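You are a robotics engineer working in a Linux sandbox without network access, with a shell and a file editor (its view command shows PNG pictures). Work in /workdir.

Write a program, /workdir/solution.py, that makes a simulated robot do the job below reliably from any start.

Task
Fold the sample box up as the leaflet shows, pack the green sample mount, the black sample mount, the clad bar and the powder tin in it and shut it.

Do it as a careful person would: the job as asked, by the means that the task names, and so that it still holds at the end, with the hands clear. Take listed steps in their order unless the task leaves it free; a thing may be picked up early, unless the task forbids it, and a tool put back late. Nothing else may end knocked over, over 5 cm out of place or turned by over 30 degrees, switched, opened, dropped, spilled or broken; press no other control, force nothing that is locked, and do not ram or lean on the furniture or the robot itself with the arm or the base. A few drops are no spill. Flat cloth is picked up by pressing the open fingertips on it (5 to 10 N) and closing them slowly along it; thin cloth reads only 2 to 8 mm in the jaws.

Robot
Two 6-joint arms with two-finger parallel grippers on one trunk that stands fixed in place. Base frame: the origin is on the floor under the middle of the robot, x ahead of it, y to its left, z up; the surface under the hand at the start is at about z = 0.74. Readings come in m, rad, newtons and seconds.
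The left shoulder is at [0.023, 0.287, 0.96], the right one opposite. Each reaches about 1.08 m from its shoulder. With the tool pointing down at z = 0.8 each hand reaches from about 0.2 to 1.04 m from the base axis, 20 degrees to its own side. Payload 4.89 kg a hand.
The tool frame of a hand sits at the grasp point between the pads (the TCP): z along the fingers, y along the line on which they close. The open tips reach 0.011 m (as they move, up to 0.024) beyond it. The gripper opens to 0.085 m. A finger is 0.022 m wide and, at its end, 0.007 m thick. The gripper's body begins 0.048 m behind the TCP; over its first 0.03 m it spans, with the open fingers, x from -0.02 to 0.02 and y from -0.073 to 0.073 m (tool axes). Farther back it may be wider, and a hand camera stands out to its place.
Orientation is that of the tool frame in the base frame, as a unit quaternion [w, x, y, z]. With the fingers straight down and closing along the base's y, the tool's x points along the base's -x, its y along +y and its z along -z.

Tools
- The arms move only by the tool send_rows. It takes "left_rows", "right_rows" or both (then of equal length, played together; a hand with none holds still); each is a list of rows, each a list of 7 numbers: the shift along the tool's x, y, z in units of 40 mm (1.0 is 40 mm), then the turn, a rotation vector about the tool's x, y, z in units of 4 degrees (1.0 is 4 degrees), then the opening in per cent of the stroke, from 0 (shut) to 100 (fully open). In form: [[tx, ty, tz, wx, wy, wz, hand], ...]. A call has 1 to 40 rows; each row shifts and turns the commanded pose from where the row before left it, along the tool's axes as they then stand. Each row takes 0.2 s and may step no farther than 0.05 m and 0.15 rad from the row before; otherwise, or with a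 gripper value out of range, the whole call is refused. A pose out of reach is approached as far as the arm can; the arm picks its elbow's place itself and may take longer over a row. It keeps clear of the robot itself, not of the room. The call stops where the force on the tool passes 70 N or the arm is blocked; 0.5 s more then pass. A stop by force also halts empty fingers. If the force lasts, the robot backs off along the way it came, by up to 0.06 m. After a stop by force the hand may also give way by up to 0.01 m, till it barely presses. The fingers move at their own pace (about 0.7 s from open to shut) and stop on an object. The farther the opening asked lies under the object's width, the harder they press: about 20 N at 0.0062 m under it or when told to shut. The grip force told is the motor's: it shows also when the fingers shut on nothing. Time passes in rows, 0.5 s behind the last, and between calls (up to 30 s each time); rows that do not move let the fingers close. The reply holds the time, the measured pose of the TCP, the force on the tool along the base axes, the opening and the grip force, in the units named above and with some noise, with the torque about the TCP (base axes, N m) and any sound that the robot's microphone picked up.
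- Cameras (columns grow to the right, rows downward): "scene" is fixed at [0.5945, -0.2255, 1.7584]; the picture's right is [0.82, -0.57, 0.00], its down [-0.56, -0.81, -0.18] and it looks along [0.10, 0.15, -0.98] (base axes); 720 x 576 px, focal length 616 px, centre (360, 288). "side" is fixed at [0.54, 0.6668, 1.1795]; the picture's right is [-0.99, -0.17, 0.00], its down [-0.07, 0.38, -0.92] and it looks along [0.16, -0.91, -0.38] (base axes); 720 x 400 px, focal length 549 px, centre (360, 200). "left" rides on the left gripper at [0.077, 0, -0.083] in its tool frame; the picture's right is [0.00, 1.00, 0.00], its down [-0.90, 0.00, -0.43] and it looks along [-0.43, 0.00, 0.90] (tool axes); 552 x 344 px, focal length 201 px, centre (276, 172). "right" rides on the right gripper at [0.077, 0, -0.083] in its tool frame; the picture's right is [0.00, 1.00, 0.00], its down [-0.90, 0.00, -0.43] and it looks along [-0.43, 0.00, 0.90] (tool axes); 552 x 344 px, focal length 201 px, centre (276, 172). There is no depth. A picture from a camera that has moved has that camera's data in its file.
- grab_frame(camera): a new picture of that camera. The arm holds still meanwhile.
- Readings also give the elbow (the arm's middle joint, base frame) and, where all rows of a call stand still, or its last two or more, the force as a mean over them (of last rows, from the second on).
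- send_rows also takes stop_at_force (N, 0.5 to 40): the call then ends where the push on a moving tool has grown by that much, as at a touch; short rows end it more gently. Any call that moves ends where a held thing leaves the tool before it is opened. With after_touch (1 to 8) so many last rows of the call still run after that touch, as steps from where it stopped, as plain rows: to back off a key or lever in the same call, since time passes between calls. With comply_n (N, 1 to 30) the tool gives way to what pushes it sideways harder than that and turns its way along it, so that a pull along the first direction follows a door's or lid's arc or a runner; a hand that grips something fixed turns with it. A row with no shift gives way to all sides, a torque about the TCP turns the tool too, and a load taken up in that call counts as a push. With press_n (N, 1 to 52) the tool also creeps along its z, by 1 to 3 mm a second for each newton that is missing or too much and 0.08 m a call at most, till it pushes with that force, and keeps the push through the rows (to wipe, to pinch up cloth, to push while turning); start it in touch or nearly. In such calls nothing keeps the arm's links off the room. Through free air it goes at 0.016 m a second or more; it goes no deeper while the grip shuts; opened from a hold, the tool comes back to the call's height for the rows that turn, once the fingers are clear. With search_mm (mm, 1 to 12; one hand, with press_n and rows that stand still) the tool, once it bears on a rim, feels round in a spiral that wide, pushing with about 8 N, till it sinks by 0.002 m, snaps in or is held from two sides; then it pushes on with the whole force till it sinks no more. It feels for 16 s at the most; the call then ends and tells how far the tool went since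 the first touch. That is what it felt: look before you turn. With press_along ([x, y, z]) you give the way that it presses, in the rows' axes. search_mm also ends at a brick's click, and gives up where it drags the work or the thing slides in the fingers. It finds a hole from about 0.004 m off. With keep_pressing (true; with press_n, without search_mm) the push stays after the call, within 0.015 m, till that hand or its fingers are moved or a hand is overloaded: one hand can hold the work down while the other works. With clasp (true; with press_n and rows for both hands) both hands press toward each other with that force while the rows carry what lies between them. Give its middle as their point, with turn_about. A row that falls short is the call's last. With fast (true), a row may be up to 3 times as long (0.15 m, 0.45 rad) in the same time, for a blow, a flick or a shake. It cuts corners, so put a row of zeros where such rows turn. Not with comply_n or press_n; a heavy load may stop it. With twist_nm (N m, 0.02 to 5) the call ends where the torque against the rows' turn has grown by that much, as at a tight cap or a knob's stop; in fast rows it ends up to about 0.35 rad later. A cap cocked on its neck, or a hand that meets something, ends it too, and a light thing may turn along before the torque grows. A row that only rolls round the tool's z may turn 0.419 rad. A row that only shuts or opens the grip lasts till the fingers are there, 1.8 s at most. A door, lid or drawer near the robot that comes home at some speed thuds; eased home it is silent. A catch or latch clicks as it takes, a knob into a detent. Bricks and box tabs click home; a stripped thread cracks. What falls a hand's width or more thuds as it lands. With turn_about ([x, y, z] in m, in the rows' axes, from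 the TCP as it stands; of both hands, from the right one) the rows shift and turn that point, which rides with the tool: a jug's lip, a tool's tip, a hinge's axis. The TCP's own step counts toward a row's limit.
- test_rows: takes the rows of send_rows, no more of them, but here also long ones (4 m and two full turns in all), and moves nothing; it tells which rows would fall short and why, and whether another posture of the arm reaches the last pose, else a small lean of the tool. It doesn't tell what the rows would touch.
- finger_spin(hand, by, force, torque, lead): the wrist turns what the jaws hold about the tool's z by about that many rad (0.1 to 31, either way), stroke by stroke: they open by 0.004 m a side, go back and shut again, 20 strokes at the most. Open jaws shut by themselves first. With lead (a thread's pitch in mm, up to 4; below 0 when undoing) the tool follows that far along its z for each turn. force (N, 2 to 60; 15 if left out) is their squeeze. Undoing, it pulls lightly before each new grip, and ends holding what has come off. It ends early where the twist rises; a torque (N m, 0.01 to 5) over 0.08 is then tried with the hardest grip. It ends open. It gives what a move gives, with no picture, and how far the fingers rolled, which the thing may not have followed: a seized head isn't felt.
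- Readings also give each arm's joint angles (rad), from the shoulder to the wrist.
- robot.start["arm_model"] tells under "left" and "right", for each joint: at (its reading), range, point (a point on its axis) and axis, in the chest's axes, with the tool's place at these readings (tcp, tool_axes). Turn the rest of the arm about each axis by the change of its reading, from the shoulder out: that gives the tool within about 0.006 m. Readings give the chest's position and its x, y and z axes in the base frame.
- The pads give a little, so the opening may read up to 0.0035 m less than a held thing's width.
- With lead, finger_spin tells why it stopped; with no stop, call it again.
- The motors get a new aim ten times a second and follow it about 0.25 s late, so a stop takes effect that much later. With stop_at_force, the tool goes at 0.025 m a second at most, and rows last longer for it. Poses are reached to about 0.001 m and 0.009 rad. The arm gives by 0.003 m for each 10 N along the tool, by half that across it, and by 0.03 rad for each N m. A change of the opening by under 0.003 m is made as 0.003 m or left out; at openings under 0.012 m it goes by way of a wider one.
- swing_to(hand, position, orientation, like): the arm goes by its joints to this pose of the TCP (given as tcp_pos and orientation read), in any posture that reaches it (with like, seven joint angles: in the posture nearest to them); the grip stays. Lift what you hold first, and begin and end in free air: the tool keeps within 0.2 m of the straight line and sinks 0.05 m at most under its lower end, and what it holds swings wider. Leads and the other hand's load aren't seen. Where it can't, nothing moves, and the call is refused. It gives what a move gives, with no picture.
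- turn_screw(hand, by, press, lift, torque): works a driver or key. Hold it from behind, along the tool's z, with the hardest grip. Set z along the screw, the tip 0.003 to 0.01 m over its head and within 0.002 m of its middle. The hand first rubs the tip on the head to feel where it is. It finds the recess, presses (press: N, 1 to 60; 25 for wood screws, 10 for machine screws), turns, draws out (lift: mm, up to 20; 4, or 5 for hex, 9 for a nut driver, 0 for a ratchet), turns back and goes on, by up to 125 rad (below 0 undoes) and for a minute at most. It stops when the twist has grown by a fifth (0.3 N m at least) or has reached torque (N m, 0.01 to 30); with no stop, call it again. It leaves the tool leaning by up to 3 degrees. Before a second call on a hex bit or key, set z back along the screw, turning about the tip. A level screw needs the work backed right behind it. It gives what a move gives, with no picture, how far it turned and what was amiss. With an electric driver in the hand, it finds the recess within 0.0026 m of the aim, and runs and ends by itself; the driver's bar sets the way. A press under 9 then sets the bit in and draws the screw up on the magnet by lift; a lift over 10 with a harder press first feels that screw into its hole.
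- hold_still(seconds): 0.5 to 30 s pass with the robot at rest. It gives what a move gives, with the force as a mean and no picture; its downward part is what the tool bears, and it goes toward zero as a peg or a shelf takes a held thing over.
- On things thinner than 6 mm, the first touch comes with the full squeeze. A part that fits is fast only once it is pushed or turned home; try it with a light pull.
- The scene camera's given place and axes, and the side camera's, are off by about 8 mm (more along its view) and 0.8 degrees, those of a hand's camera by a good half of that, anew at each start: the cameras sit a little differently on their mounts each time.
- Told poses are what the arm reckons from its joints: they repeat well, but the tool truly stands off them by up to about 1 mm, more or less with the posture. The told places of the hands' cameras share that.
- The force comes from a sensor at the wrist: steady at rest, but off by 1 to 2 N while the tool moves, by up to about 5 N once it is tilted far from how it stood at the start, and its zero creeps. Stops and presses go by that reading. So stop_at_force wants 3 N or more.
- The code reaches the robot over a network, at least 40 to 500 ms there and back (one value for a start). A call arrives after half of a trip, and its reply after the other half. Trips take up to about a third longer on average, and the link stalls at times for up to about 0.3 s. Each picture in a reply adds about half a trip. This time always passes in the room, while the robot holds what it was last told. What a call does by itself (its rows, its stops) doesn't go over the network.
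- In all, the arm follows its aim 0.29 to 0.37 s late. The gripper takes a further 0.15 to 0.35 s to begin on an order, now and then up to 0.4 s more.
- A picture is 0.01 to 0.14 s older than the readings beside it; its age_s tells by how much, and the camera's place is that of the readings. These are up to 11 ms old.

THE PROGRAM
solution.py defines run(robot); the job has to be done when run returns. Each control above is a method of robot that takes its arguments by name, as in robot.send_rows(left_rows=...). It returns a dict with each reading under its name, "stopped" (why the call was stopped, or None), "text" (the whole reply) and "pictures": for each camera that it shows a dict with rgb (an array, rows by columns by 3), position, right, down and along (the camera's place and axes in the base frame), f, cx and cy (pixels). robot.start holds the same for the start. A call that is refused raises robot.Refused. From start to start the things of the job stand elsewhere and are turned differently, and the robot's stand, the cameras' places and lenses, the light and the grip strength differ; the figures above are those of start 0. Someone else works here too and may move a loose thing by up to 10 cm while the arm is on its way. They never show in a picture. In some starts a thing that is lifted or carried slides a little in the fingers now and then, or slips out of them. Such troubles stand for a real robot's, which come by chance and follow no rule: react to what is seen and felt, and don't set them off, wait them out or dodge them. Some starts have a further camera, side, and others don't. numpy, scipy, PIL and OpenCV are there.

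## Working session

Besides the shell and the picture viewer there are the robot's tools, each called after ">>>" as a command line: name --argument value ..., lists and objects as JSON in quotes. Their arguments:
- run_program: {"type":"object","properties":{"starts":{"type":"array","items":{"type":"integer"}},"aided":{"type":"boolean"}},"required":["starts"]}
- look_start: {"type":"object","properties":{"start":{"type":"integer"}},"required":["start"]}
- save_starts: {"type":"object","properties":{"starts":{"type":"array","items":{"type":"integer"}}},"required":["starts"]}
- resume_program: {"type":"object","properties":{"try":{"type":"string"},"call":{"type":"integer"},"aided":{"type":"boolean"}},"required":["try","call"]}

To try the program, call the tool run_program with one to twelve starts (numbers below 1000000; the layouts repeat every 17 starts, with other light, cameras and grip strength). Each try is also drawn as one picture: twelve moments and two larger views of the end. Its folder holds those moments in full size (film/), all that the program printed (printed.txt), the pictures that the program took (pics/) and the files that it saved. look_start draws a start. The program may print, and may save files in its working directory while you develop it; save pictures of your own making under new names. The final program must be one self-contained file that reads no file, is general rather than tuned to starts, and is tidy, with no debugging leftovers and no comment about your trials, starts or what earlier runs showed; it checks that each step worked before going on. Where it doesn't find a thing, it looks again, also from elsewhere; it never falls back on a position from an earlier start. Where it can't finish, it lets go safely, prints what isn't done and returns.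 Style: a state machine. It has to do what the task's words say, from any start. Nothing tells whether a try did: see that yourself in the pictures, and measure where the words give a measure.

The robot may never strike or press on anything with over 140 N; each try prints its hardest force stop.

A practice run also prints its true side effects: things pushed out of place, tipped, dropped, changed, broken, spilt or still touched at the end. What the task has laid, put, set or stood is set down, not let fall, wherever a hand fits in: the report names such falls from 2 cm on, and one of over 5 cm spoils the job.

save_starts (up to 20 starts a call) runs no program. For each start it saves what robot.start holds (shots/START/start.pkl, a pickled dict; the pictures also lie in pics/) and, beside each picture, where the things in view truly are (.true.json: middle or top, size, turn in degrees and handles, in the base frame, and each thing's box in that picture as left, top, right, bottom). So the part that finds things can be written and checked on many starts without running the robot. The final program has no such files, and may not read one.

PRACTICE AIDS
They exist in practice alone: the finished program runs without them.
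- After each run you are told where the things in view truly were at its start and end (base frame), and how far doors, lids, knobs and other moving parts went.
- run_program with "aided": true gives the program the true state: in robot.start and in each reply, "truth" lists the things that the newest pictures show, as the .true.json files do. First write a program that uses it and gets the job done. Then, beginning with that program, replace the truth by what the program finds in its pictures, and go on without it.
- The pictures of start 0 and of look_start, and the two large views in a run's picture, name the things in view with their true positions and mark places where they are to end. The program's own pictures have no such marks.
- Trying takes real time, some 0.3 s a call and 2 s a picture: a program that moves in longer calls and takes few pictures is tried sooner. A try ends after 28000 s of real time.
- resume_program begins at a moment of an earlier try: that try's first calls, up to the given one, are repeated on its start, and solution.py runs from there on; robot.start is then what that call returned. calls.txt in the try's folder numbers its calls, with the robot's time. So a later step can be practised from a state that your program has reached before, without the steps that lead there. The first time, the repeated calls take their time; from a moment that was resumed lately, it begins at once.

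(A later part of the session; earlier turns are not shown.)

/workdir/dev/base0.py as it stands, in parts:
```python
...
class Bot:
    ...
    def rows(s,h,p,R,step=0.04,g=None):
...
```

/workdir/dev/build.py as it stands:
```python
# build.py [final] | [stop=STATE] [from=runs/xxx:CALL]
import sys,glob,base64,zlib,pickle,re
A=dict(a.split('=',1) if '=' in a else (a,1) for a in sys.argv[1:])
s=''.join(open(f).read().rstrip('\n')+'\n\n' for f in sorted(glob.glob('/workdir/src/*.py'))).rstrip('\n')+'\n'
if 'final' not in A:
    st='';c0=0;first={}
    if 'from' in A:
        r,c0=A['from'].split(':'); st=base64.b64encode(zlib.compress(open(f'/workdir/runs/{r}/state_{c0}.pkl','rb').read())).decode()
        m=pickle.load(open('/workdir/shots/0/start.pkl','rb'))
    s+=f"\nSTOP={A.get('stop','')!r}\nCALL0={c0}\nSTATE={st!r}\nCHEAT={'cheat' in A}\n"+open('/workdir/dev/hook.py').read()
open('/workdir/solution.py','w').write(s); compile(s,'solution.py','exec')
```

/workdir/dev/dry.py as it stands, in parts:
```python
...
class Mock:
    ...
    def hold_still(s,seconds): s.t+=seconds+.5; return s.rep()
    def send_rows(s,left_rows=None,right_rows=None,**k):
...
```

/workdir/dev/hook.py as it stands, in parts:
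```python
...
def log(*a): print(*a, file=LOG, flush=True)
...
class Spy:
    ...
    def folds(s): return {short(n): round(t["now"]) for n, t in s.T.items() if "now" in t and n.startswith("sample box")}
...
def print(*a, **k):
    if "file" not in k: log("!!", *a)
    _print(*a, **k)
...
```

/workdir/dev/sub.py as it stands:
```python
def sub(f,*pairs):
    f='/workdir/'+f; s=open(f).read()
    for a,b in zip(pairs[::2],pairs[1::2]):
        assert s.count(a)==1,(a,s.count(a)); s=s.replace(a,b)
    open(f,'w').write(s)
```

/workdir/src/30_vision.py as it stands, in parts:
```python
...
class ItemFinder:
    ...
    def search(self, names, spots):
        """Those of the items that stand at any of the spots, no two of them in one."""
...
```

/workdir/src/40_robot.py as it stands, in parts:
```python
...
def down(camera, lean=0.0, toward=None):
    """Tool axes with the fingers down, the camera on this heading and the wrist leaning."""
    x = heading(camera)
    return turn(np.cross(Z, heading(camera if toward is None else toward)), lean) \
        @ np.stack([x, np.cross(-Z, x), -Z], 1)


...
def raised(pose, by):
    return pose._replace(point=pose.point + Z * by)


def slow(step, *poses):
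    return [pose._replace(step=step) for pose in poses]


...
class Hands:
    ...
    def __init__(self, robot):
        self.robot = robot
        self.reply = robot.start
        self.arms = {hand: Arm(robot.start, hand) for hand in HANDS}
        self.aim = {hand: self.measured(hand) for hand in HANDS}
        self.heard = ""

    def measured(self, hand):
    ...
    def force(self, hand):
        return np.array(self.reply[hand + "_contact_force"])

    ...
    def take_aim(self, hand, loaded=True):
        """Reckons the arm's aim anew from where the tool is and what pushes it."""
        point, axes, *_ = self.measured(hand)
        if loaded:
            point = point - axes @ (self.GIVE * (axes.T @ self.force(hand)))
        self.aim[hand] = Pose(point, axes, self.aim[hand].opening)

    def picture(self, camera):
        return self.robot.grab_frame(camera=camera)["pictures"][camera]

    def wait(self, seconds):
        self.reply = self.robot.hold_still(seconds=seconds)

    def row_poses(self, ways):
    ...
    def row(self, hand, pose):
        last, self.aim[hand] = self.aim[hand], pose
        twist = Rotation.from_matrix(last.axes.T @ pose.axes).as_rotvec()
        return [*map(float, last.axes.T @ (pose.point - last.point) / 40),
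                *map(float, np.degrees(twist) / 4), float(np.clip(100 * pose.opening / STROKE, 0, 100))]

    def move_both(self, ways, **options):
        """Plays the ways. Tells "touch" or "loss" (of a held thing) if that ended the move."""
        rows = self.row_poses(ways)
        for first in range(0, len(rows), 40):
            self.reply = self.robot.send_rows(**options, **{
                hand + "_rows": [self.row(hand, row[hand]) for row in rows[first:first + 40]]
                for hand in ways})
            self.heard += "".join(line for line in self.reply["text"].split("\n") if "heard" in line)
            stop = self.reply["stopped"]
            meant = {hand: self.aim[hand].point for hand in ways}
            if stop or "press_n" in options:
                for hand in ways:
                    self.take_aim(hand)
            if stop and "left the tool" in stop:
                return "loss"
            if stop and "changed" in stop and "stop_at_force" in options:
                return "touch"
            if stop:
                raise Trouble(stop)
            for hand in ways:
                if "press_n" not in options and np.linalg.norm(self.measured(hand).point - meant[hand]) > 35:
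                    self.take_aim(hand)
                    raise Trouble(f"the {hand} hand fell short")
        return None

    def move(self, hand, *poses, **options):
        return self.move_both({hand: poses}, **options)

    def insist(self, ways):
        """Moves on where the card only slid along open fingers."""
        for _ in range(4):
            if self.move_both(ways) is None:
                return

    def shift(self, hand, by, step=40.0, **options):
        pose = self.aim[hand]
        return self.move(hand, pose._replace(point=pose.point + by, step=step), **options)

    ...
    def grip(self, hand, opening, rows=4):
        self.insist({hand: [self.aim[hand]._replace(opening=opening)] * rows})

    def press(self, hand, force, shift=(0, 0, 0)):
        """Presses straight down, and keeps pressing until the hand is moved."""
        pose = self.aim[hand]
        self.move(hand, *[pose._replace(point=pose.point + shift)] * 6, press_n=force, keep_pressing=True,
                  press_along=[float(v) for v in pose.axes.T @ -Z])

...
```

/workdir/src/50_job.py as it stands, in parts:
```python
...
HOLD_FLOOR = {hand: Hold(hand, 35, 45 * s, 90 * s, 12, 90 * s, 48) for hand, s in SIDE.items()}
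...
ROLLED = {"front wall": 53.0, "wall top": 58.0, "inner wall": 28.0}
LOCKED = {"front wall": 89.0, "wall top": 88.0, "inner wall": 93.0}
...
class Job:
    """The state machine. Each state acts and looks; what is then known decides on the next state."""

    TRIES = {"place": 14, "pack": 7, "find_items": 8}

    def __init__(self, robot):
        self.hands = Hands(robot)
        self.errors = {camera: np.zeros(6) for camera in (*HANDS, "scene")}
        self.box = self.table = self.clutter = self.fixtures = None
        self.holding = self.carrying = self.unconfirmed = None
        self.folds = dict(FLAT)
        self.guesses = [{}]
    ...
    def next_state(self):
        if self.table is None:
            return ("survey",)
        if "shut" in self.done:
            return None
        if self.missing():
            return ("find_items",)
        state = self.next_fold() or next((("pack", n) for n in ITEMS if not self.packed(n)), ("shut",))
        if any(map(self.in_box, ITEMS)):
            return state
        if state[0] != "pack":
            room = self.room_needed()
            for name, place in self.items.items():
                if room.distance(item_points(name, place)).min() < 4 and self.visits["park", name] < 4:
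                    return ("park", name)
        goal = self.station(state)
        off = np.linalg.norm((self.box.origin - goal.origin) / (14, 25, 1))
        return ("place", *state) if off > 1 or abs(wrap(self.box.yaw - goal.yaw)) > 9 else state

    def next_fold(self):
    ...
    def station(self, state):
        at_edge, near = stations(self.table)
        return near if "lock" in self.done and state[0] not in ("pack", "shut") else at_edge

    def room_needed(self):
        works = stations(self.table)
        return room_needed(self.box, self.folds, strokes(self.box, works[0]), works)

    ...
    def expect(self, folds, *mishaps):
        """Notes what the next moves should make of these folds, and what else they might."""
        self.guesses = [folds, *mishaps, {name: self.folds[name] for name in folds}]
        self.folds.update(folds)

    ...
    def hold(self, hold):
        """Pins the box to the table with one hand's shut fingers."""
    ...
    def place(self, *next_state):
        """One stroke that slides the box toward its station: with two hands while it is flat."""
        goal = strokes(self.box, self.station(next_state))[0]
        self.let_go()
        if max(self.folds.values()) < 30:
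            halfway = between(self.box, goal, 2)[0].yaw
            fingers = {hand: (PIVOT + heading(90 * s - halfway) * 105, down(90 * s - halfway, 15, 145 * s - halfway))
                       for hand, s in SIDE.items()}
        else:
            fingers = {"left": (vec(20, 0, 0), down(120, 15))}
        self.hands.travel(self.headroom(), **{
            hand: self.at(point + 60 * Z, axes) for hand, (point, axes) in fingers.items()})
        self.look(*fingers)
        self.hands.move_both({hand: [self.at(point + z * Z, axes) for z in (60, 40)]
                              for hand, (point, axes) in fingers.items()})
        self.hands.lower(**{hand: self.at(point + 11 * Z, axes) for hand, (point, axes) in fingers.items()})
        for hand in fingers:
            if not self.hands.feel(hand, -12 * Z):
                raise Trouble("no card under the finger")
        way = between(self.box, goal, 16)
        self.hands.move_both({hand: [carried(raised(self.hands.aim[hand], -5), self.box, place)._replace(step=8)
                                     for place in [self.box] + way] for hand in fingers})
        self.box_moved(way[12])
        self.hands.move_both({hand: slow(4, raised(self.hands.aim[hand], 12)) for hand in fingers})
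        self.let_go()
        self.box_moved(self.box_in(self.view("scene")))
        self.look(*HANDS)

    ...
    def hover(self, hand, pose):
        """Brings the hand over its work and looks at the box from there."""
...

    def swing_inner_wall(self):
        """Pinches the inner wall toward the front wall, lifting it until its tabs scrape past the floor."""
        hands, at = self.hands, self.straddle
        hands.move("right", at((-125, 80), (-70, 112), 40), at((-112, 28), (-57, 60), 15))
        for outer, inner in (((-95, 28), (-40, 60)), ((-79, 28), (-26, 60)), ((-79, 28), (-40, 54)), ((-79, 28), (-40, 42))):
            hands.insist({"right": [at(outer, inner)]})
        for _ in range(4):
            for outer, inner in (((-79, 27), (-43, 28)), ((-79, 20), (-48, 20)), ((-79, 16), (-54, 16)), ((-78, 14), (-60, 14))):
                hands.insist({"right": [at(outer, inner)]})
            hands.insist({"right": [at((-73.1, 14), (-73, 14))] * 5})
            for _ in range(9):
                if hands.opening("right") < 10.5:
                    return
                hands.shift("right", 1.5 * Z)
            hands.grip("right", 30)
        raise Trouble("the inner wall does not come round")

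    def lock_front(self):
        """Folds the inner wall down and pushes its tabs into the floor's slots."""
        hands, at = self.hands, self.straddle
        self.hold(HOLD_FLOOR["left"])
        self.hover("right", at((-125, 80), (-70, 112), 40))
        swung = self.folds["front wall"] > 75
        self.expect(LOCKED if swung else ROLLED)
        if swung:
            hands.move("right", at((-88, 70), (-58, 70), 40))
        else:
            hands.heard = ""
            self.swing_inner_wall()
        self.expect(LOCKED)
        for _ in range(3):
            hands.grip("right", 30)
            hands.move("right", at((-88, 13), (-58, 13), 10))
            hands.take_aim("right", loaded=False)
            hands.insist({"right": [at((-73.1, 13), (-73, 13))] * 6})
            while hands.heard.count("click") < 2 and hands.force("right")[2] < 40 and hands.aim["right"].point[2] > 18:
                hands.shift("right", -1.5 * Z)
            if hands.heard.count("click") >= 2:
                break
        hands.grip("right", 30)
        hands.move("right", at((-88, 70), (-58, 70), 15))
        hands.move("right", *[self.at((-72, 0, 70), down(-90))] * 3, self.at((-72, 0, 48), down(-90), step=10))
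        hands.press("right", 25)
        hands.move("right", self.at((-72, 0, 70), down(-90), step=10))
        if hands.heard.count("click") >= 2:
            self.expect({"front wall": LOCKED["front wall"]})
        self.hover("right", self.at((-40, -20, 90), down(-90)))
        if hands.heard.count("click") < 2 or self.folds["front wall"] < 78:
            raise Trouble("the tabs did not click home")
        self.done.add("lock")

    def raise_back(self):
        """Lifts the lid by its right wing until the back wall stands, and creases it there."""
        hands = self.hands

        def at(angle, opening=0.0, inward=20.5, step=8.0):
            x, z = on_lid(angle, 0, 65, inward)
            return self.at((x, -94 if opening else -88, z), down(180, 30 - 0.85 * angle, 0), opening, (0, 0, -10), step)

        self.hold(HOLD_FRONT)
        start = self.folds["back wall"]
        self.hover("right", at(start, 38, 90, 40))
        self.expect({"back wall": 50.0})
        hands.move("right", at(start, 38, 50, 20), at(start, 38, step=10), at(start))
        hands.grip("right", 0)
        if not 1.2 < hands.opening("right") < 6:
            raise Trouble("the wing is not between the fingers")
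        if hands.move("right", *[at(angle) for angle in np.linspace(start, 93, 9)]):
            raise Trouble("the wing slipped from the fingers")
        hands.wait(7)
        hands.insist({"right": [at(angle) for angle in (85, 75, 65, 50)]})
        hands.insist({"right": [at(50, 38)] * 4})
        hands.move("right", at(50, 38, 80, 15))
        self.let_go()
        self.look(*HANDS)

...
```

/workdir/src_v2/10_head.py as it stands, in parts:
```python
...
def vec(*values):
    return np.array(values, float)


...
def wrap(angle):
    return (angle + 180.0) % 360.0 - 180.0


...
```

```bash
cd /workdir && awk '/next \(.lock_front/{f=1} f{print} /next \(.(place|crease)/{if(f) exit}' runs/043_start24/log.txt | sed 's/|l F\[[^]]*\]//; s/stopped in row//; s/(right hand): the held thing left the tool.*comma/LOSS/; s/e\[[^]]*\]//' | cut -c1-120 | sed -n '5,75p' | awk 'NR<22 || NR%3==0 || /click/'; cat > dev/t14.py <<'E'
import re,glob,sys,numpy as np
for f in sys.argv[1:]:
    L=open(f).read().split('\n'); prev=None
    for i,l in enumerate(L):
        m=re.match(r"== after #(\d+) next (.*?) box \[(.*?)\]",l)
        if m:
            b=np.array(m[3].split(),float)
            if prev and prev[0].startswith("('place"):
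                blk=L[prev[2]:i]; st=[k for k,x in enumerate(blk) if 'force on the tool changed' in x]
                if st and st[-1]+1<len(blk):
                    x=blk[st[-1]+1]; P=[np.array(p.split(),float) for p in re.findall(r'\|. \[(.*?)\]',x)]; F=re.findall(r'F\[(.*?)\]',x)
                    Q=[np.array(re.search(r'\|. \[(.*?)\]',blk[k])[1].split(),float) for k in st]
                    print(f[5:16],m[1],len(P),'finger',*[(p-q)[:2].round(0) for p,q in zip(P,Q)],'box',(b-prev[1]).round(1),'F',F)
            prev=(m[2],b,i)
E
python3 dev/t14.py runs/043_start{24,20,22,33}/log.txt runs/042_start{3,4}/log.txt | cut -c1-150 | awk '!/start24/ || NR<12'
```

```text
#298 548s   |r [-67.5  0.3 43.4]  F[-1 0 0] o63.7 fw:56
#299 550s   |r [-53.3  1.  43.6]  F[-4 0 2] o61.6 fw:82 lfe:89
#300 551s   |r [-59.5  0.3 41. ]  F[-3 1 -1] o47.5 
#301 553s   |r [-60.9  0.6 33.1]  F[-4 2 1] o45.4 iw:35 wt:63 fw:77
#302 554s   |r [-61.2  0.5 26.6]  F[0 2 0] o42.8 iw:50 fw:81
#303 556s   |r [-63.8  0.6 25.4]  F[-5 -1 12] o40.7 iw:69 wt:52 fw:79
#304 558s   |r [-64.7  0.7 17.3]  F[4 1 1] o33.1 iw:111 wt:23 fw:83
#305 559s   |r [-64.8  1.  12.9]  F[11 0 -1] o26.6 iw:134 wt:7 fw:88
#306 560s   |r [-72.6  0.3 13.9]  F[1 0 0] o9.4  4 LOSS iw:121 wt:58 fw:91
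#307 562s   |r [-72.7  0.3 13.8]  F[2 0 2] o9.4 
#308 564s   |r [-72.9  0.3 15.3]  F[1 0 1] o29.9 iw:99 fw:87
#309 565s   |r [-72.7 -0.4 13.8]  F[2 0 2] o30.2 
#310 567s   |r [-72.6 -0.1 11.7]  F[4 -3 0] o9.4 iw:118 wt:61 fw:90
#311 568s   |r [-72.7 -0.1 11.7]  F[3 -1 2] o9.4 
#312 569s   |r [-72.7 -0.1 11.7]  F[2 -1 8] o9.4 
#313 570s   |r [-72.7 -0.1 11.7]  F[2 -1 9] o9.4 
#314 570s   |r [-72.7 -0.1 11.6]  F[1 -2 13] o9.4 
#315 571s   |r [-72.7 -0.1 11.6]  F[-2 -3 21] o9.4 
#316 572s   |r [-72.7  0.  11.5]  F[-2 -3 25] o9.4 
#317 573s   |r [-72.7 -0.  11.5]  F[-3 -3 27] o9.4 
#318 574s   |r [-72.6 -0.  11.4]  F[-3 -4 30] o9.4 wt:63
#321 577s   |r [-72.6  0.4  9.3]  F[-5 -5 39] o9.4 iw:112 wt:69
#324 582s   |r [-72.8  0.9  7. ]  F[0 0 1] o29.9 
#327 586s   |r [-72.7 -0.3 12.8]  F[2 -1 4] o9.7 
#330 588s   |r [-72.7 -0.3 12.7]  F[-1 -2 16] o9.4 
#333 591s   |r [-72.7 -0.2 12.6]  F[-3 -3 26] o9.4 
#336 594s   |r [-72.6  0.1 12.1]  F[-6 -5 38] o9.7 wt:75
#339 596s   |r [-72.6  0.6  7.3]  F[-5 -4 38] o9.7 iw:101
#342 602s   |r [-72.8  0.2 12.4]  F[3 0 0] o9.7 iw:104 wt:76
#345 605s   |r [-72.7  0.3 12.3]  F[-1 -3 12] o9.7 
#348 608s   |r [-72.7  0.3 12.2]  F[-3 -4 24] o9.7 
#351 611s   |r [-72.5  0.4 12.4]  F[-5 -5 33] o9.7 
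#354 613s   |r [-72.5  1.1  8.4]  F[-5 -4 38] o9.7 heard: click, click 
#357 620s   |r [-72.5 -0.  48.1]  F[0 0 0] o0.0 
#360 625s   |r [-41.4 -20.3 90.1]  F[-1 0 0] o0.0 
043_start24 42 2 finger [-121.  -91.] [-19. -38.] box [-67.9 -28.8  18.8] F ['5 4 8', '0 3 9']
043_start24 58 2 finger [-49. -14.] [-2. -5.] box [-9.5 -6.1  4.2] F ['5 1 9', '0 4 12']
043_start24 74 2 finger [-34.  -5.] [-2. -2.] box [-3.9 -2.4  1.5] F ['4 0 6', '0 3 10']
043_start24 90 2 finger [-28.  -2.] [-2.  0.] box [-0.9 -0.3  0.2] F ['6 3 9', '0 2 12']
043_start24 106 2 finger [-27.  -1.] [-1. -0.] box [-0.4 -0.5  0.3] F ['5 0 6', '-2 1 10']
043_start24 122 2 finger [-26.  -1.] [-1.  0.] box [0.2 0.  0.1] F ['5 0 6', '-4 0 13']
043_start24 138 2 finger [-26.  -1.] [-1.  0.] box [-0.4 -0.7  0.1] F ['5 -1 6', '0 2 13']
043_start24 154 2 finger [-26.   0.] [-1.  0.] box [-0.8  0.4  0. ] F ['5 0 6', '1 0 12']
043_start24 249 1 finger [-10.  -1.] box [-10.2  -0.7   0.2] F ['5 2 7']
043_start24 378 1 finger [-3. -1.] box [-5.1 -1.2  0.5] F ['5 2 9']
043_start24 443 1 finger [ 2. -2.] box [-0.3 -0.5  0.1] F ['0 4 9']
043_start20 41 2 finger [-78.  50.] [-84.  51.] box [-73.6  34.3   0.4] F ['2 0 8', '3 -4 9']
043_start20 57 2 finger [-8.  7.] [-16.   8.] box [-13.9   7.3  -2.5] F ['1 -1 6', '3 -2 10']
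043_start22 42 2 finger [-146.   31.] [-63.  59.] box [-69.1  61.7  18.8] F ['4 -2 8', '2 -2 9']
043_start22 58 2 finger [-25.   6.] [-6.  6.] box [-12.2   4.1   3.5] F ['4 -3 8', '3 -2 11']
043_start33 29 2 finger [-87.  27.] [-158.   60.] box [-111.3   -9.7  -13.3] F ['4 0 9', '5 -3 10']
043_start33 45 2 finger [-6.  1.] [-35.   8.] box [-12.8   1.4  -3.5] F ['2 -1 8', '5 -2 10']
042_start3/ 41 2 finger [-80.  52.] [-86.  53.] box [-73.5  35.4   0. ] F ['3 -2 8', '3 -2 9']
042_start3/ 57 2 finger [-11.   8.] [-18.   9.] box [-15.9   7.9  -1.9] F ['3 -2 7', '4 -2 10']
042_start3/ 246 1 finger [-40.  -0.] box [-25.8  -0.9   0.1] F ['5 1 10']
042_start3/ 260 1 finger [-15.   2.] box [-14.    0.1   0.2] F ['4 0 8']
042_start4/ 70 2 finger [ 82. -35.] [ 80. -37.] box [-67.1  33.2  -0.2] F ['-4 1 9', '-4 2 11']
042_start4/ 86 2 finger [96. -2.] [-66.  -7.] box [  -8.    26.5 -324.5] F ['-3 -2 7', '5 2 12']
042_start4/ 102 2 finger [ 85. -54.] [-60.  46.] box [-7.5 13.2 34.9] F ['-5 0 9', '6 -2 14']
042_start4/ 118 2 finger [ 37. -79.] [-11.  49.] box [-1.6  0.7 17.9] F ['-2 3 8', '4 -5 12']
042_start4/ 134 2 finger [  10. -112.] [ 2. 61.] box [-10.5   0.1  25.2] F ['-2 4 8', '2 -5 12']
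042_start4/ 150 2 finger [-28. -88.] [20. 31.] box [-15.7  -9.   23.4] F ['-1 5 8', '0 -6 14']
042_start4/ 166 2 finger [-93. -63.] [32. 60.] box [-18.2   4.3  38.7] F ['1 3 8', '0 -7 13']
042_start4/ 182 2 finger [-31.  -5.] [ 7. -1.] box [-6.6 -5.   7.5] F ['5 1 8', '-5 -1 12']
```

```bash
cd /workdir && python3 - <<'E'
exec(open('dev/sub.py').read())
s=open('src/50_job.py').read()
a=s.index('    def swing_inner_wall'); b=s.index('            hands.insist({"right": [at((-73.1, 14)')
s=s[:a]+'''    def swing_inner_wall(self):
        """Pinches the inner wall toward the front wall, lifting it until its tabs scrape past the floor."""
        hands, at = self.hands, self.straddle

        def follow(*tips):
            for outer, inner in tips:
                hands.insist({"right": [at(outer, inner)]})

        hands.move("right", at((-125, 80), (-70, 112), 40), at((-112, 28), (-57, 64), 15))
        follow(((-95, 28), (-44, 66)), ((-78, 28), (-36, 64)), ((-78, 28), (-50, 59)), ((-78, 28), (-49, 46)),
               ((-78, 28), (-47, 37)))
        for _ in range(4):
            follow(((-79, 27), (-46, 29)), ((-79, 20), (-50, 21)), ((-79, 16), (-55, 16)), ((-78, 14), (-60, 14)))
'''+s[b:]
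open('src/50_job.py','w').write(s)
sub('src/50_job.py',
'''        goal = self.station(state)
        off = np.linalg.norm((self.box.origin - goal.origin) / (14, 25, 1))
        return ("place", *state) if off > 1 or abs(wrap(self.box.yaw - goal.yaw)) > 9 else state
''','''        return state if self.well_placed(state) else ("place", *state)
''',
'''    def room_needed(self):''','''    def is_flat(self):
        return max(self.folds.values()) < 30

    def well_placed(self, state):
        """Whether the box is near enough its station. Only the flat blank can be turned."""
        goal = self.station(state)
        off = vec(self.box.x - goal.x, self.box.y - goal.y, wrap(self.box.yaw - goal.yaw) * self.is_flat())
        strict = self.is_flat() and self.visits[("place", *state)] < 10
        return (np.abs(off) < ((10, 20, 6) if strict else (15, 32, 10))).all()

    def room_needed(self):''',
'        if max(self.folds.values()) < 30:\n            halfway','        if self.is_flat():\n            halfway',
'raised(self.hands.aim[hand], -5), self.box','raised(self.hands.aim[hand], -9), self.box',
'slow(4, raised(self.hands.aim[hand], 12))','slow(4, raised(self.hands.aim[hand], 16))')
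E
python3 dev/build.py from=043_start20:181 stop=crease
```

```text
(no output)
```

>>> resume_program --try "043_start20" --call 181 --aided true

```text
start 20: the program ran to its end; ended at 502 s after 58 calls; force stops 0; side effects: none; picture: runs/044_start20/film.png
truly, at the start (base frame, m): sample box middle [0.736, -0.228, 0.741], turned -83.0 degrees; green sample mount middle [0.597, 0.034, 0.75], turned 178.0 degrees; sample box inside top [0.738, -0.228, 0.743], turned -83.0 degrees; black sample mount middle [0.647, -0.044, 0.75], turned -179.0 degrees; clad bar middle [0.672, -0.482, 0.749], turned -129.0 degrees; powder tin middle [0.882, -0.448, 0.752], turned 118.0 degrees; sample box right front ear middle [0.652, -0.35, 0.741], turned to 0.0 degrees (shut 90.0, open 0.0); outer cone middle [0.78, 0.215, 0.876], turned -90.0 degrees; sample box left front ear middle [0.626, -0.129, 0.741], turned to 0.0 degrees (shut 90.0, open 0.0); union nut middle [0.78, 0.215, 0.839], turned -90.0 degrees; sample box right side middle [0.749, -0.338, 0.741], turned to 0.0 degrees (shut 90.0, open 0.0); sample box left side middle [0.723, -0.118, 0.741], turned to 0.0 degrees (shut 90.0, open 0.0); sample box inner wall middle [0.596, -0.245, 0.741], turned to 0.0 degrees (shut 90.0, open 0.0); sample box wall top middle [0.618, -0.242, 0.741], turned to 0.0 degrees (shut 90.0, open 0.0); sample box front wall middle [0.641, -0.239, 0.741], turned to -0.0 degrees (shut 90.0, open 0.0); sample box left back ear middle [0.818, -0.107, 0.741], turned to 0.0 degrees (shut 90.0, open 0.0)
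truly, at the end (base frame, m): sample box middle [0.613, -0.186, 0.741], turned -84.0 degrees; green sample mount middle [0.597, 0.034, 0.75], turned 178.0 degrees; sample box inside top [0.615, -0.185, 0.743], turned -84.0 degrees; black sample mount middle [0.681, 0.025, 0.75], turned -179.0 degrees; clad bar middle [0.672, -0.482, 0.749], turned -129.0 degrees; powder tin middle [0.882, -0.448, 0.752], turned 118.0 degrees; sample box right side middle [0.622, -0.277, 0.761], turned to 89.9 degrees (shut 90.0, open 0.0); sample box left side middle [0.604, -0.094, 0.761], turned to 89.6 degrees (shut 90.0, open 0.0); sample box left back ear middle [0.679, -0.109, 0.761], turned to 90.4 degrees (shut 90.0, open 0.0); sample box right back ear middle [0.693, -0.247, 0.761], turned to 89.9 degrees (shut 90.0, open 0.0); sample box right front ear middle [0.546, -0.26, 0.761], turned to 89.5 degrees (shut 90.0, open 0.0); sample box left front ear middle [0.533, -0.126, 0.761], turned to 89.5 degrees (shut 90.0, open 0.0); sample box left lid wing middle [0.792, -0.066, 0.742], turned to 0.1 degrees (shut 90.0, open 0.0); sample box wall top middle [0.54, -0.193, 0.78], turned to 91.0 degrees (shut 90.0, open 0.0); sample box inner wall middle [0.544, -0.192, 0.761], turned to 87.9 degrees (shut 90.0, open 0.0); sample box front wall middle [0.537, -0.193, 0.761], turned to 89.2 degrees (shut 90.0, open 0.0)
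truly, parts that move: sample box right front ear turns from 90 (shut) to 0 (open) degrees: 0 at the start, -48.3 to 154.1 on the way, 89.5 at the end; sample box left front ear turns from 90 (shut) to 0 (open) degrees: 0 at the start, -40.2 to 160.8 on the way, 89.5 at the end; sample box right side turns from 90 (shut) to 0 (open) degrees: 0 at the start, 0 to 151.4 on the way, 89.9 at the end; sample box left side turns from 90 (shut) to 0 (open) degrees: 0 at the start, -0.1 to 149.3 on the way, 89.6 at the end; sample box inner wall turns from 90 (shut) to 0 (open) degrees: 0 at the start, -0.4 to 108.7 on the way, 87.9 at the end; sample box wall top turns from 90 (shut) to 0 (open) degrees: 0 at the start, -0.5 to 98.8 on the way, 91 at the end; sample box front wall turns from 90 (shut) to 0 (open) degrees: -0 at the start, -0.1 to 90.8 on the way, 89.2 at the end; sample box left back ear turns from 90 (shut) to 0 (open) degrees: 0 at the start, -40.2 to 156.6 on the way, 90.4 at the end
```

```bash
cd /workdir && cat > dev/lg.sh <<'E'
#!/bin/bash
# lg.sh run startpattern endpattern
awk -v a="$2" -v b="$3" 'f&&/^== /&&$0~b{print; exit} /^== /&&$0~a{f=1} f{print}' runs/$1/log.txt | sed 's/stopped in row//; s/([a-z]* hand): the held thing left the tool.*comma[n ]*/LOSS /; s/([a-z]* hand): the force on the tool changed by as much/TOUCH/; s/^\(== .\{80\}\).*/\1/' | cut -c1-170
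E
chmod +x dev/lg.sh; dev/lg.sh 044_start20 lock crease | sed 's/|l F\[[^]]*\]//'
```

```text
== after #182 next ('lock_front',) box [ 642.7 -186.6    6.3] cpu 1 true iw:28 wt:5
#183 416s   |r [-97.2  0.5 96.1] e[0.2 0.4 0.1] F[-1 -1 -1] o63.3 iw:28 wt:57 rfe:89 fw:52 rs:90 rbe:90 ls:88 lbe:90 lfe:89
   look#186 match 0.77 doubt 0.09 moved [0.1 0. ] -0.0 miss [-1.2  0.4] 0.3
#187 419s   |r [-84.7  0.2 46.3] e[-0.1 0.3 0.1] F[-1 -1 0] o66.5 
#188 422s   |r [-69.8 -0.4 46.9] e[-0.2 -0.4 -0.1] F[-2 0 0] o63.7 fw:56
#189 423s   |r [-58.4  0.1 46.9] e[-1.2 0.1 0.9] F[-4 -2 2] o55.9 fw:83
#190 424s   |r [-64.7 -0.4 43.8] e[-0.7 -0.3 0.3] F[-4 0 2] o42.1 lfe:91
#191 426s   |r [-63.8 -0.2 36.9] e[-0.3 -0.1 -0.2] F[-2 0 0] o34.5 wt:62 fw:85
#192 428s   |r [-62.7 -0.1 31.6] e[-0.3 -0.1 -0.7] F[-3 -1 -1] o29.9 iw:34 wt:75 fw:89
#193 429s   |r [-62.5 -0.3 28.8] e[0. -0.1 0.8] F[0 -1 2] o32.9 wt:84 fw:87
#194 431s   |r [-63.8  0.1 21.9] e[0.7 0.1 1.4] F[0 1 2] o28.8  2 LOSS iw:40 wt:93
#195 432s   |r [-64.1  0.1 21.9] e[0.4 0.1 1.4] F[1 0 3] o28.8 
#196 434s   |r [-65.9 -0.  18.4] e[0.8 -0.1 2.4] F[1 1 2] o23.9  2 LOSS iw:48 wt:97 ls:90
#197 436s   |r [-66.2  0.  18. ] e[0.7 0. 2. ] F[2 0 5] o23.9 
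#198 437s   |r [-68.3 -0.1 16.9] e[0.8 -0.1 2.9] F[2 0 5] o19.6 iw:58 fw:89
#199 439s   |r [-69.4  0.  17.3] e[3.2 0.1 3.5] F[8 0 3] o17.9 iw:67 wt:92 lfe:89
#200 440s   |r [-69.4  0.1 17.3] e[3.1 0.2 2. ] F[9 0 1] o17.7 
#201 441s   |r [-69.6  0.1 17.3] e[2.9 0.2 0.5] F[11 0 -4] o17.7 iw:69
#202 442s   |r [-69.8  0.2 17.1] e[2.7 0.3 -1.2] F[11 1 -7] o17.3 iw:73 wt:88
#203 444s   |r [-70.9  0.5 17.8] e[1.8 0.6 -1.9] F[8 1 -9] o15.6 iw:82 wt:82
#204 446s   |r [-73.4  0.5 19. ] e[-0.3 0.5 -2.2] F[0 0 -7] o9.2 iw:109 wt:72
#205 449s   |r [-73.3 -0.2 19.3] e[-0.2 -0.2 -2.7] F[0 0 0] o30.4 iw:101 wt:78
#206 450s   |r [-73.6  0.6 13.9] e[-0.5 0.6 1. ] F[0 0 0] o29.9 
#207 452s   |r [-73.5  0.1 12.8] e[-0.4 0.1 0.1] F[-2 0 1] o9.7 
#208 453s   |r [-73.5  0.1 12.7] e[-0.4 0.1 1.5] F[-3 0 3] o9.7 
#209 454s   |r [-73.4  0.1 12.7] e[-0.3 0.1 3. ] F[-4 0 8] o9.7 
#210 455s   |r [-73.4  0.1 12.7] e[-0.3 0.1 4.5] F[-3 2 10] o9.7 
#211 456s   |r [-73.4  0.1 12.7] e[-0.2 0.1 6. ] F[-6 0 15] o9.7 
#212 457s   |r [-73.  0.3 12.6] e[0.1 0.3 7.4] F[-5 0 17] o9.7 
#213 458s   |r [-73.  0.2 12.6] e[0.1 0.2 8.9] F[-6 0 23] o9.7 wt:80
#214 459s   |r [-72.9  0.2 12.5] e[0.2 0.2 10.3] F[-7 1 24] o9.7 
#215 460s   |r [-72.9  0.2 12.5] e[0.2 0.2 11.8] F[-8 0 29] o9.7 heard: click, click 
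#216 464s   |r [-72.8 -0.5 12.8] e[0.3 -0.5 11.4] F[0 1 0] o29.9 iw:99
#217 466s   |r [-72.8 -0.7 69.7] e[0.3 -0.7 -0.2] F[0 0 -1] o29.9 
#218 468s   |r [-71.4 -0.1 47.7] e[0.7 -0. -0.3] F[0 0 0] o0.0 
#219 470s pkp  |r [-70.5 -0.4 40.7] e[1.4 -0.3 -7.3] F[-4 -1 24] o0.0 iw:88 wt:91 rfe:91 fw:91 lfe:91
#220 471s   |r [-74.3  0.3 69.5] e[-2.3 0.3 -0.5] F[0 0 -1] o0.0 fw:89
#221 473s   |r [-42.3 -20.  89.4] e[-2.3 0.1 -0.6] F[0 0 0] o0.0 
   look#224 match 0.74 doubt 0.12 moved [-0.5  1. ] -0.5 miss [-0.7  1.4] -0.3 fw 91/89
== after #224 next ('place', 'crease', 'right wing') box [ 642.3 -185.6    5.7] cpu
```

```bash
cd /workdir && for f in runs/04[23]_start*/log.txt; do echo -n "${f:5:11} "; grep -h -B1 'heard: click' $f | grep -o '|r .*' | sed 's/|r \[\([^]]*\)\] e\[\([^]]*\)\] F\[\([^]]*\)\]/\1 ; \3 /' | cut -c1-60 | tr '\n' '|'; echo; done; python3 - <<'E'
import pickle
for i in (0,1,3,4,9,11,13,15,20,22,23,24): 
    s=pickle.load(open(f'/workdir/shots/{i}/start.pkl','rb'))
print(s['text'][:300])
E
```

```text
042_start0/ -72.9 -0.1 13.  ; 0 0 0  o29.5 |-74.2 -0.  12.4 ; -2 -1 1  o9.4 heard: click, click wt:80|
042_start1/ -64.3  0.2 20.9 ; -3 1 2  o31.2 iw:99 wt:80|-67.3  0.  16.7 ; -3 0 2  o25.6 heard: click, click |
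042_start11 -73.5 -0.1 13.5 ; 0 0 0  o30.4 |-73.9  0.  12.7 ; -2 0 0  o9.5 heard: click, click wt:80|
042_start13 -72.2 -0.1 12.1 ; -4 1 24  o9.1 wt:80|-72.1 -0.1 12.  ; -5 2 30  o9.1 heard: click, click |
042_start15 -74.7 -0.  11.5 ; -12 -3 22  o9.2 iw:104 wt:76|-74.6 -0.  11.1 ; -10 -4 24  o9.2 heard: click, click iw:101|
042_start3/ -72.5 -0.  12.4 ; -4 -2 23  o9.2 wt:80|-72.4 -0.  12.3 ; -5 -2 26  o9.2 heard: click, click |
042_start4/ -69.5  0.4 14.2 ; -2 1 1  o17.8 iw:99|-73.9  0.3 14.3 ; -4 1 2  o9.5 heard: click, click wt:81|
042_start9/ -73.3  0.7 11.6 ; -6 -1 12  o9.1 |-73.3  0.7 11.6 ; -7 -2 15  o9.1 heard: click, click |
043_start20 
043_start22 -72.9  0.1 13.3 ; 0 0 0  o30.4 |-74.5 -0.3 12.6 ; -3 0 0  o9.2 heard: click, click wt:80|
043_start23 -72.5  0.2 12.3 ; -4 1 26  o9.2 |-72.5  0.2 12.2 ; -4 1 28  o9.2 heard: click, click |
043_start24 -72.5  0.7 10.1 ; -6 -4 38  o9.7 wt:80|-72.5  1.1  8.4 ; -5 -4 38  o9.7 heard: click, click |
043_start27 -73.  -0.4 13.1 ; -4 2 24  o9.3 |-72.9 -0.4 13.  ; -5 -2 30  o9.3 heard: click, click |
043_start29 -74.  0.1 11.6 ; -11 -3 27  o9.2 iw:104 wt:76|-73.9  0.  11.1 ; -11 -3 29  o9.2 heard: click, click iw:101|
043_start31 -72.8  0.  12.  ; -8 -4 26  o9.2 |-72.8  0.  11.9 ; -6 -4 30  o9.2 heard: click, click |
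043_start33 -72.4 -0.1 13.6 ; 1 0 0  o29.7 |-74.2  0.1 13.5 ; -1 0 0  o9.6 heard: click, click wt:80|
clock: 0.0
left_tcp_pos: [0.6532, 0.177, 1.0421]
left_orientation: [0.0, 0.0, 1.0, 0.0]
left_contact_force: [0.0, 0.0, 0.0]
left_wrist_torque: [0.0, 0.0, 0.0]
left_opening: 0.0853
left_gripper_force: 0.1
left_joint angles: [0.178, 0.342, 0.0, 1.424, 1.766, 1.571, 0.178]
left_elbow: [0.199, 0.3879, 1
```

```bash
cd /workdir && python3 - <<'E'
exec(open('dev/sub.py').read())
s=open('src/50_job.py').read()
a=s.index('    def lock_front'); b=s.index('    def raise_back')
s=s[:a]+'''    def lock_front(self):
        """Folds the inner wall down and pushes its tabs into the floor's slots until both click."""
        hands, at = self.hands, self.straddle
        self.hold(HOLD_FLOOR["left"])
        self.hover("right", at((-125, 80), (-70, 112), 40))
        if self.folds["front wall"] > 75:
            hands.move("right", at((-88, 70), (-58, 70), 40))
        else:
            hands.clicks = 0
            self.expect(ROLLED)
            self.swing_inner_wall()
            hands.grip("right", 30)
        self.expect(LOCKED)
        hands.move("right", at((-88, 13), (-58, 13), 10))
        hands.take_aim("right", loaded=False)
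        hands.insist({"right": [at((-73.1, 13), (-73, 13))] * 6})
        while hands.clicks < 2 and hands.force("right")[2] < 34 and hands.aim["right"].point[2] > 18:
            hands.shift("right", -1.5 * Z)
        hands.grip("right", 30)
        hands.move("right", at((-88, 70), (-58, 70), 15))
        hands.move("right", *[self.at((-72, 0, 70), down(-90))] * 3, self.at((-72, 0, 48), down(-90), step=10))
        hands.press("right", 25)
        hands.move("right", self.at((-72, 0, 70), down(-90), step=10))
        if hands.clicks >= 2:
            self.expect({"front wall": LOCKED["front wall"]})
        self.hover("right", self.at((-40, -20, 90), down(-90)))
        if self.folds["front wall"] > 78 and (hands.clicks >= 2 or self.visits["lock_front",] >= 4):
            self.done.add("lock")

'''+s[b:]
open('src/50_job.py','w').write(s)
sub('src/50_job.py','"find_items": 8}','"find_items": 8, "lock_front": 5}')
sub('src/40_robot.py',
'        self.heard = ""\n','        self.clicks = 0\n',
'''    def picture(self, camera):
        return self.robot.grab_frame(camera=camera)["pictures"][camera]

    def wait(self, seconds):
        self.reply = self.robot.hold_still(seconds=seconds)
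''','''    def listen(self, reply):
        self.clicks += sum(line.count("click") for line in reply["text"].split("\\n") if "heard" in line)
        return reply

    def picture(self, camera):
        return self.listen(self.robot.grab_frame(camera=camera))["pictures"][camera]

    def wait(self, seconds):
        self.reply = self.listen(self.robot.hold_still(seconds=seconds))
''',
'''            self.reply = self.robot.send_rows(**options, **{
                hand + "_rows": [self.row(hand, row[hand]) for row in rows[first:first + 40]]
                for hand in ways})
            self.heard += "".join(line for line in self.reply["text"].split("\\n") if "heard" in line)
''','''            steps = {hand + "_rows": [self.row(hand, row[hand]) for row in rows[first:first + 40]] for hand in ways}
            self.reply = self.listen(self.robot.send_rows(**steps, **options))
''')
E
grep -n 'heard' src/*.py; python3 dev/build.py
```

```text
src/40_robot.py:151:        self.clicks += sum(line.count("click") for line in reply["text"].split("\n") if "heard" in line)
```

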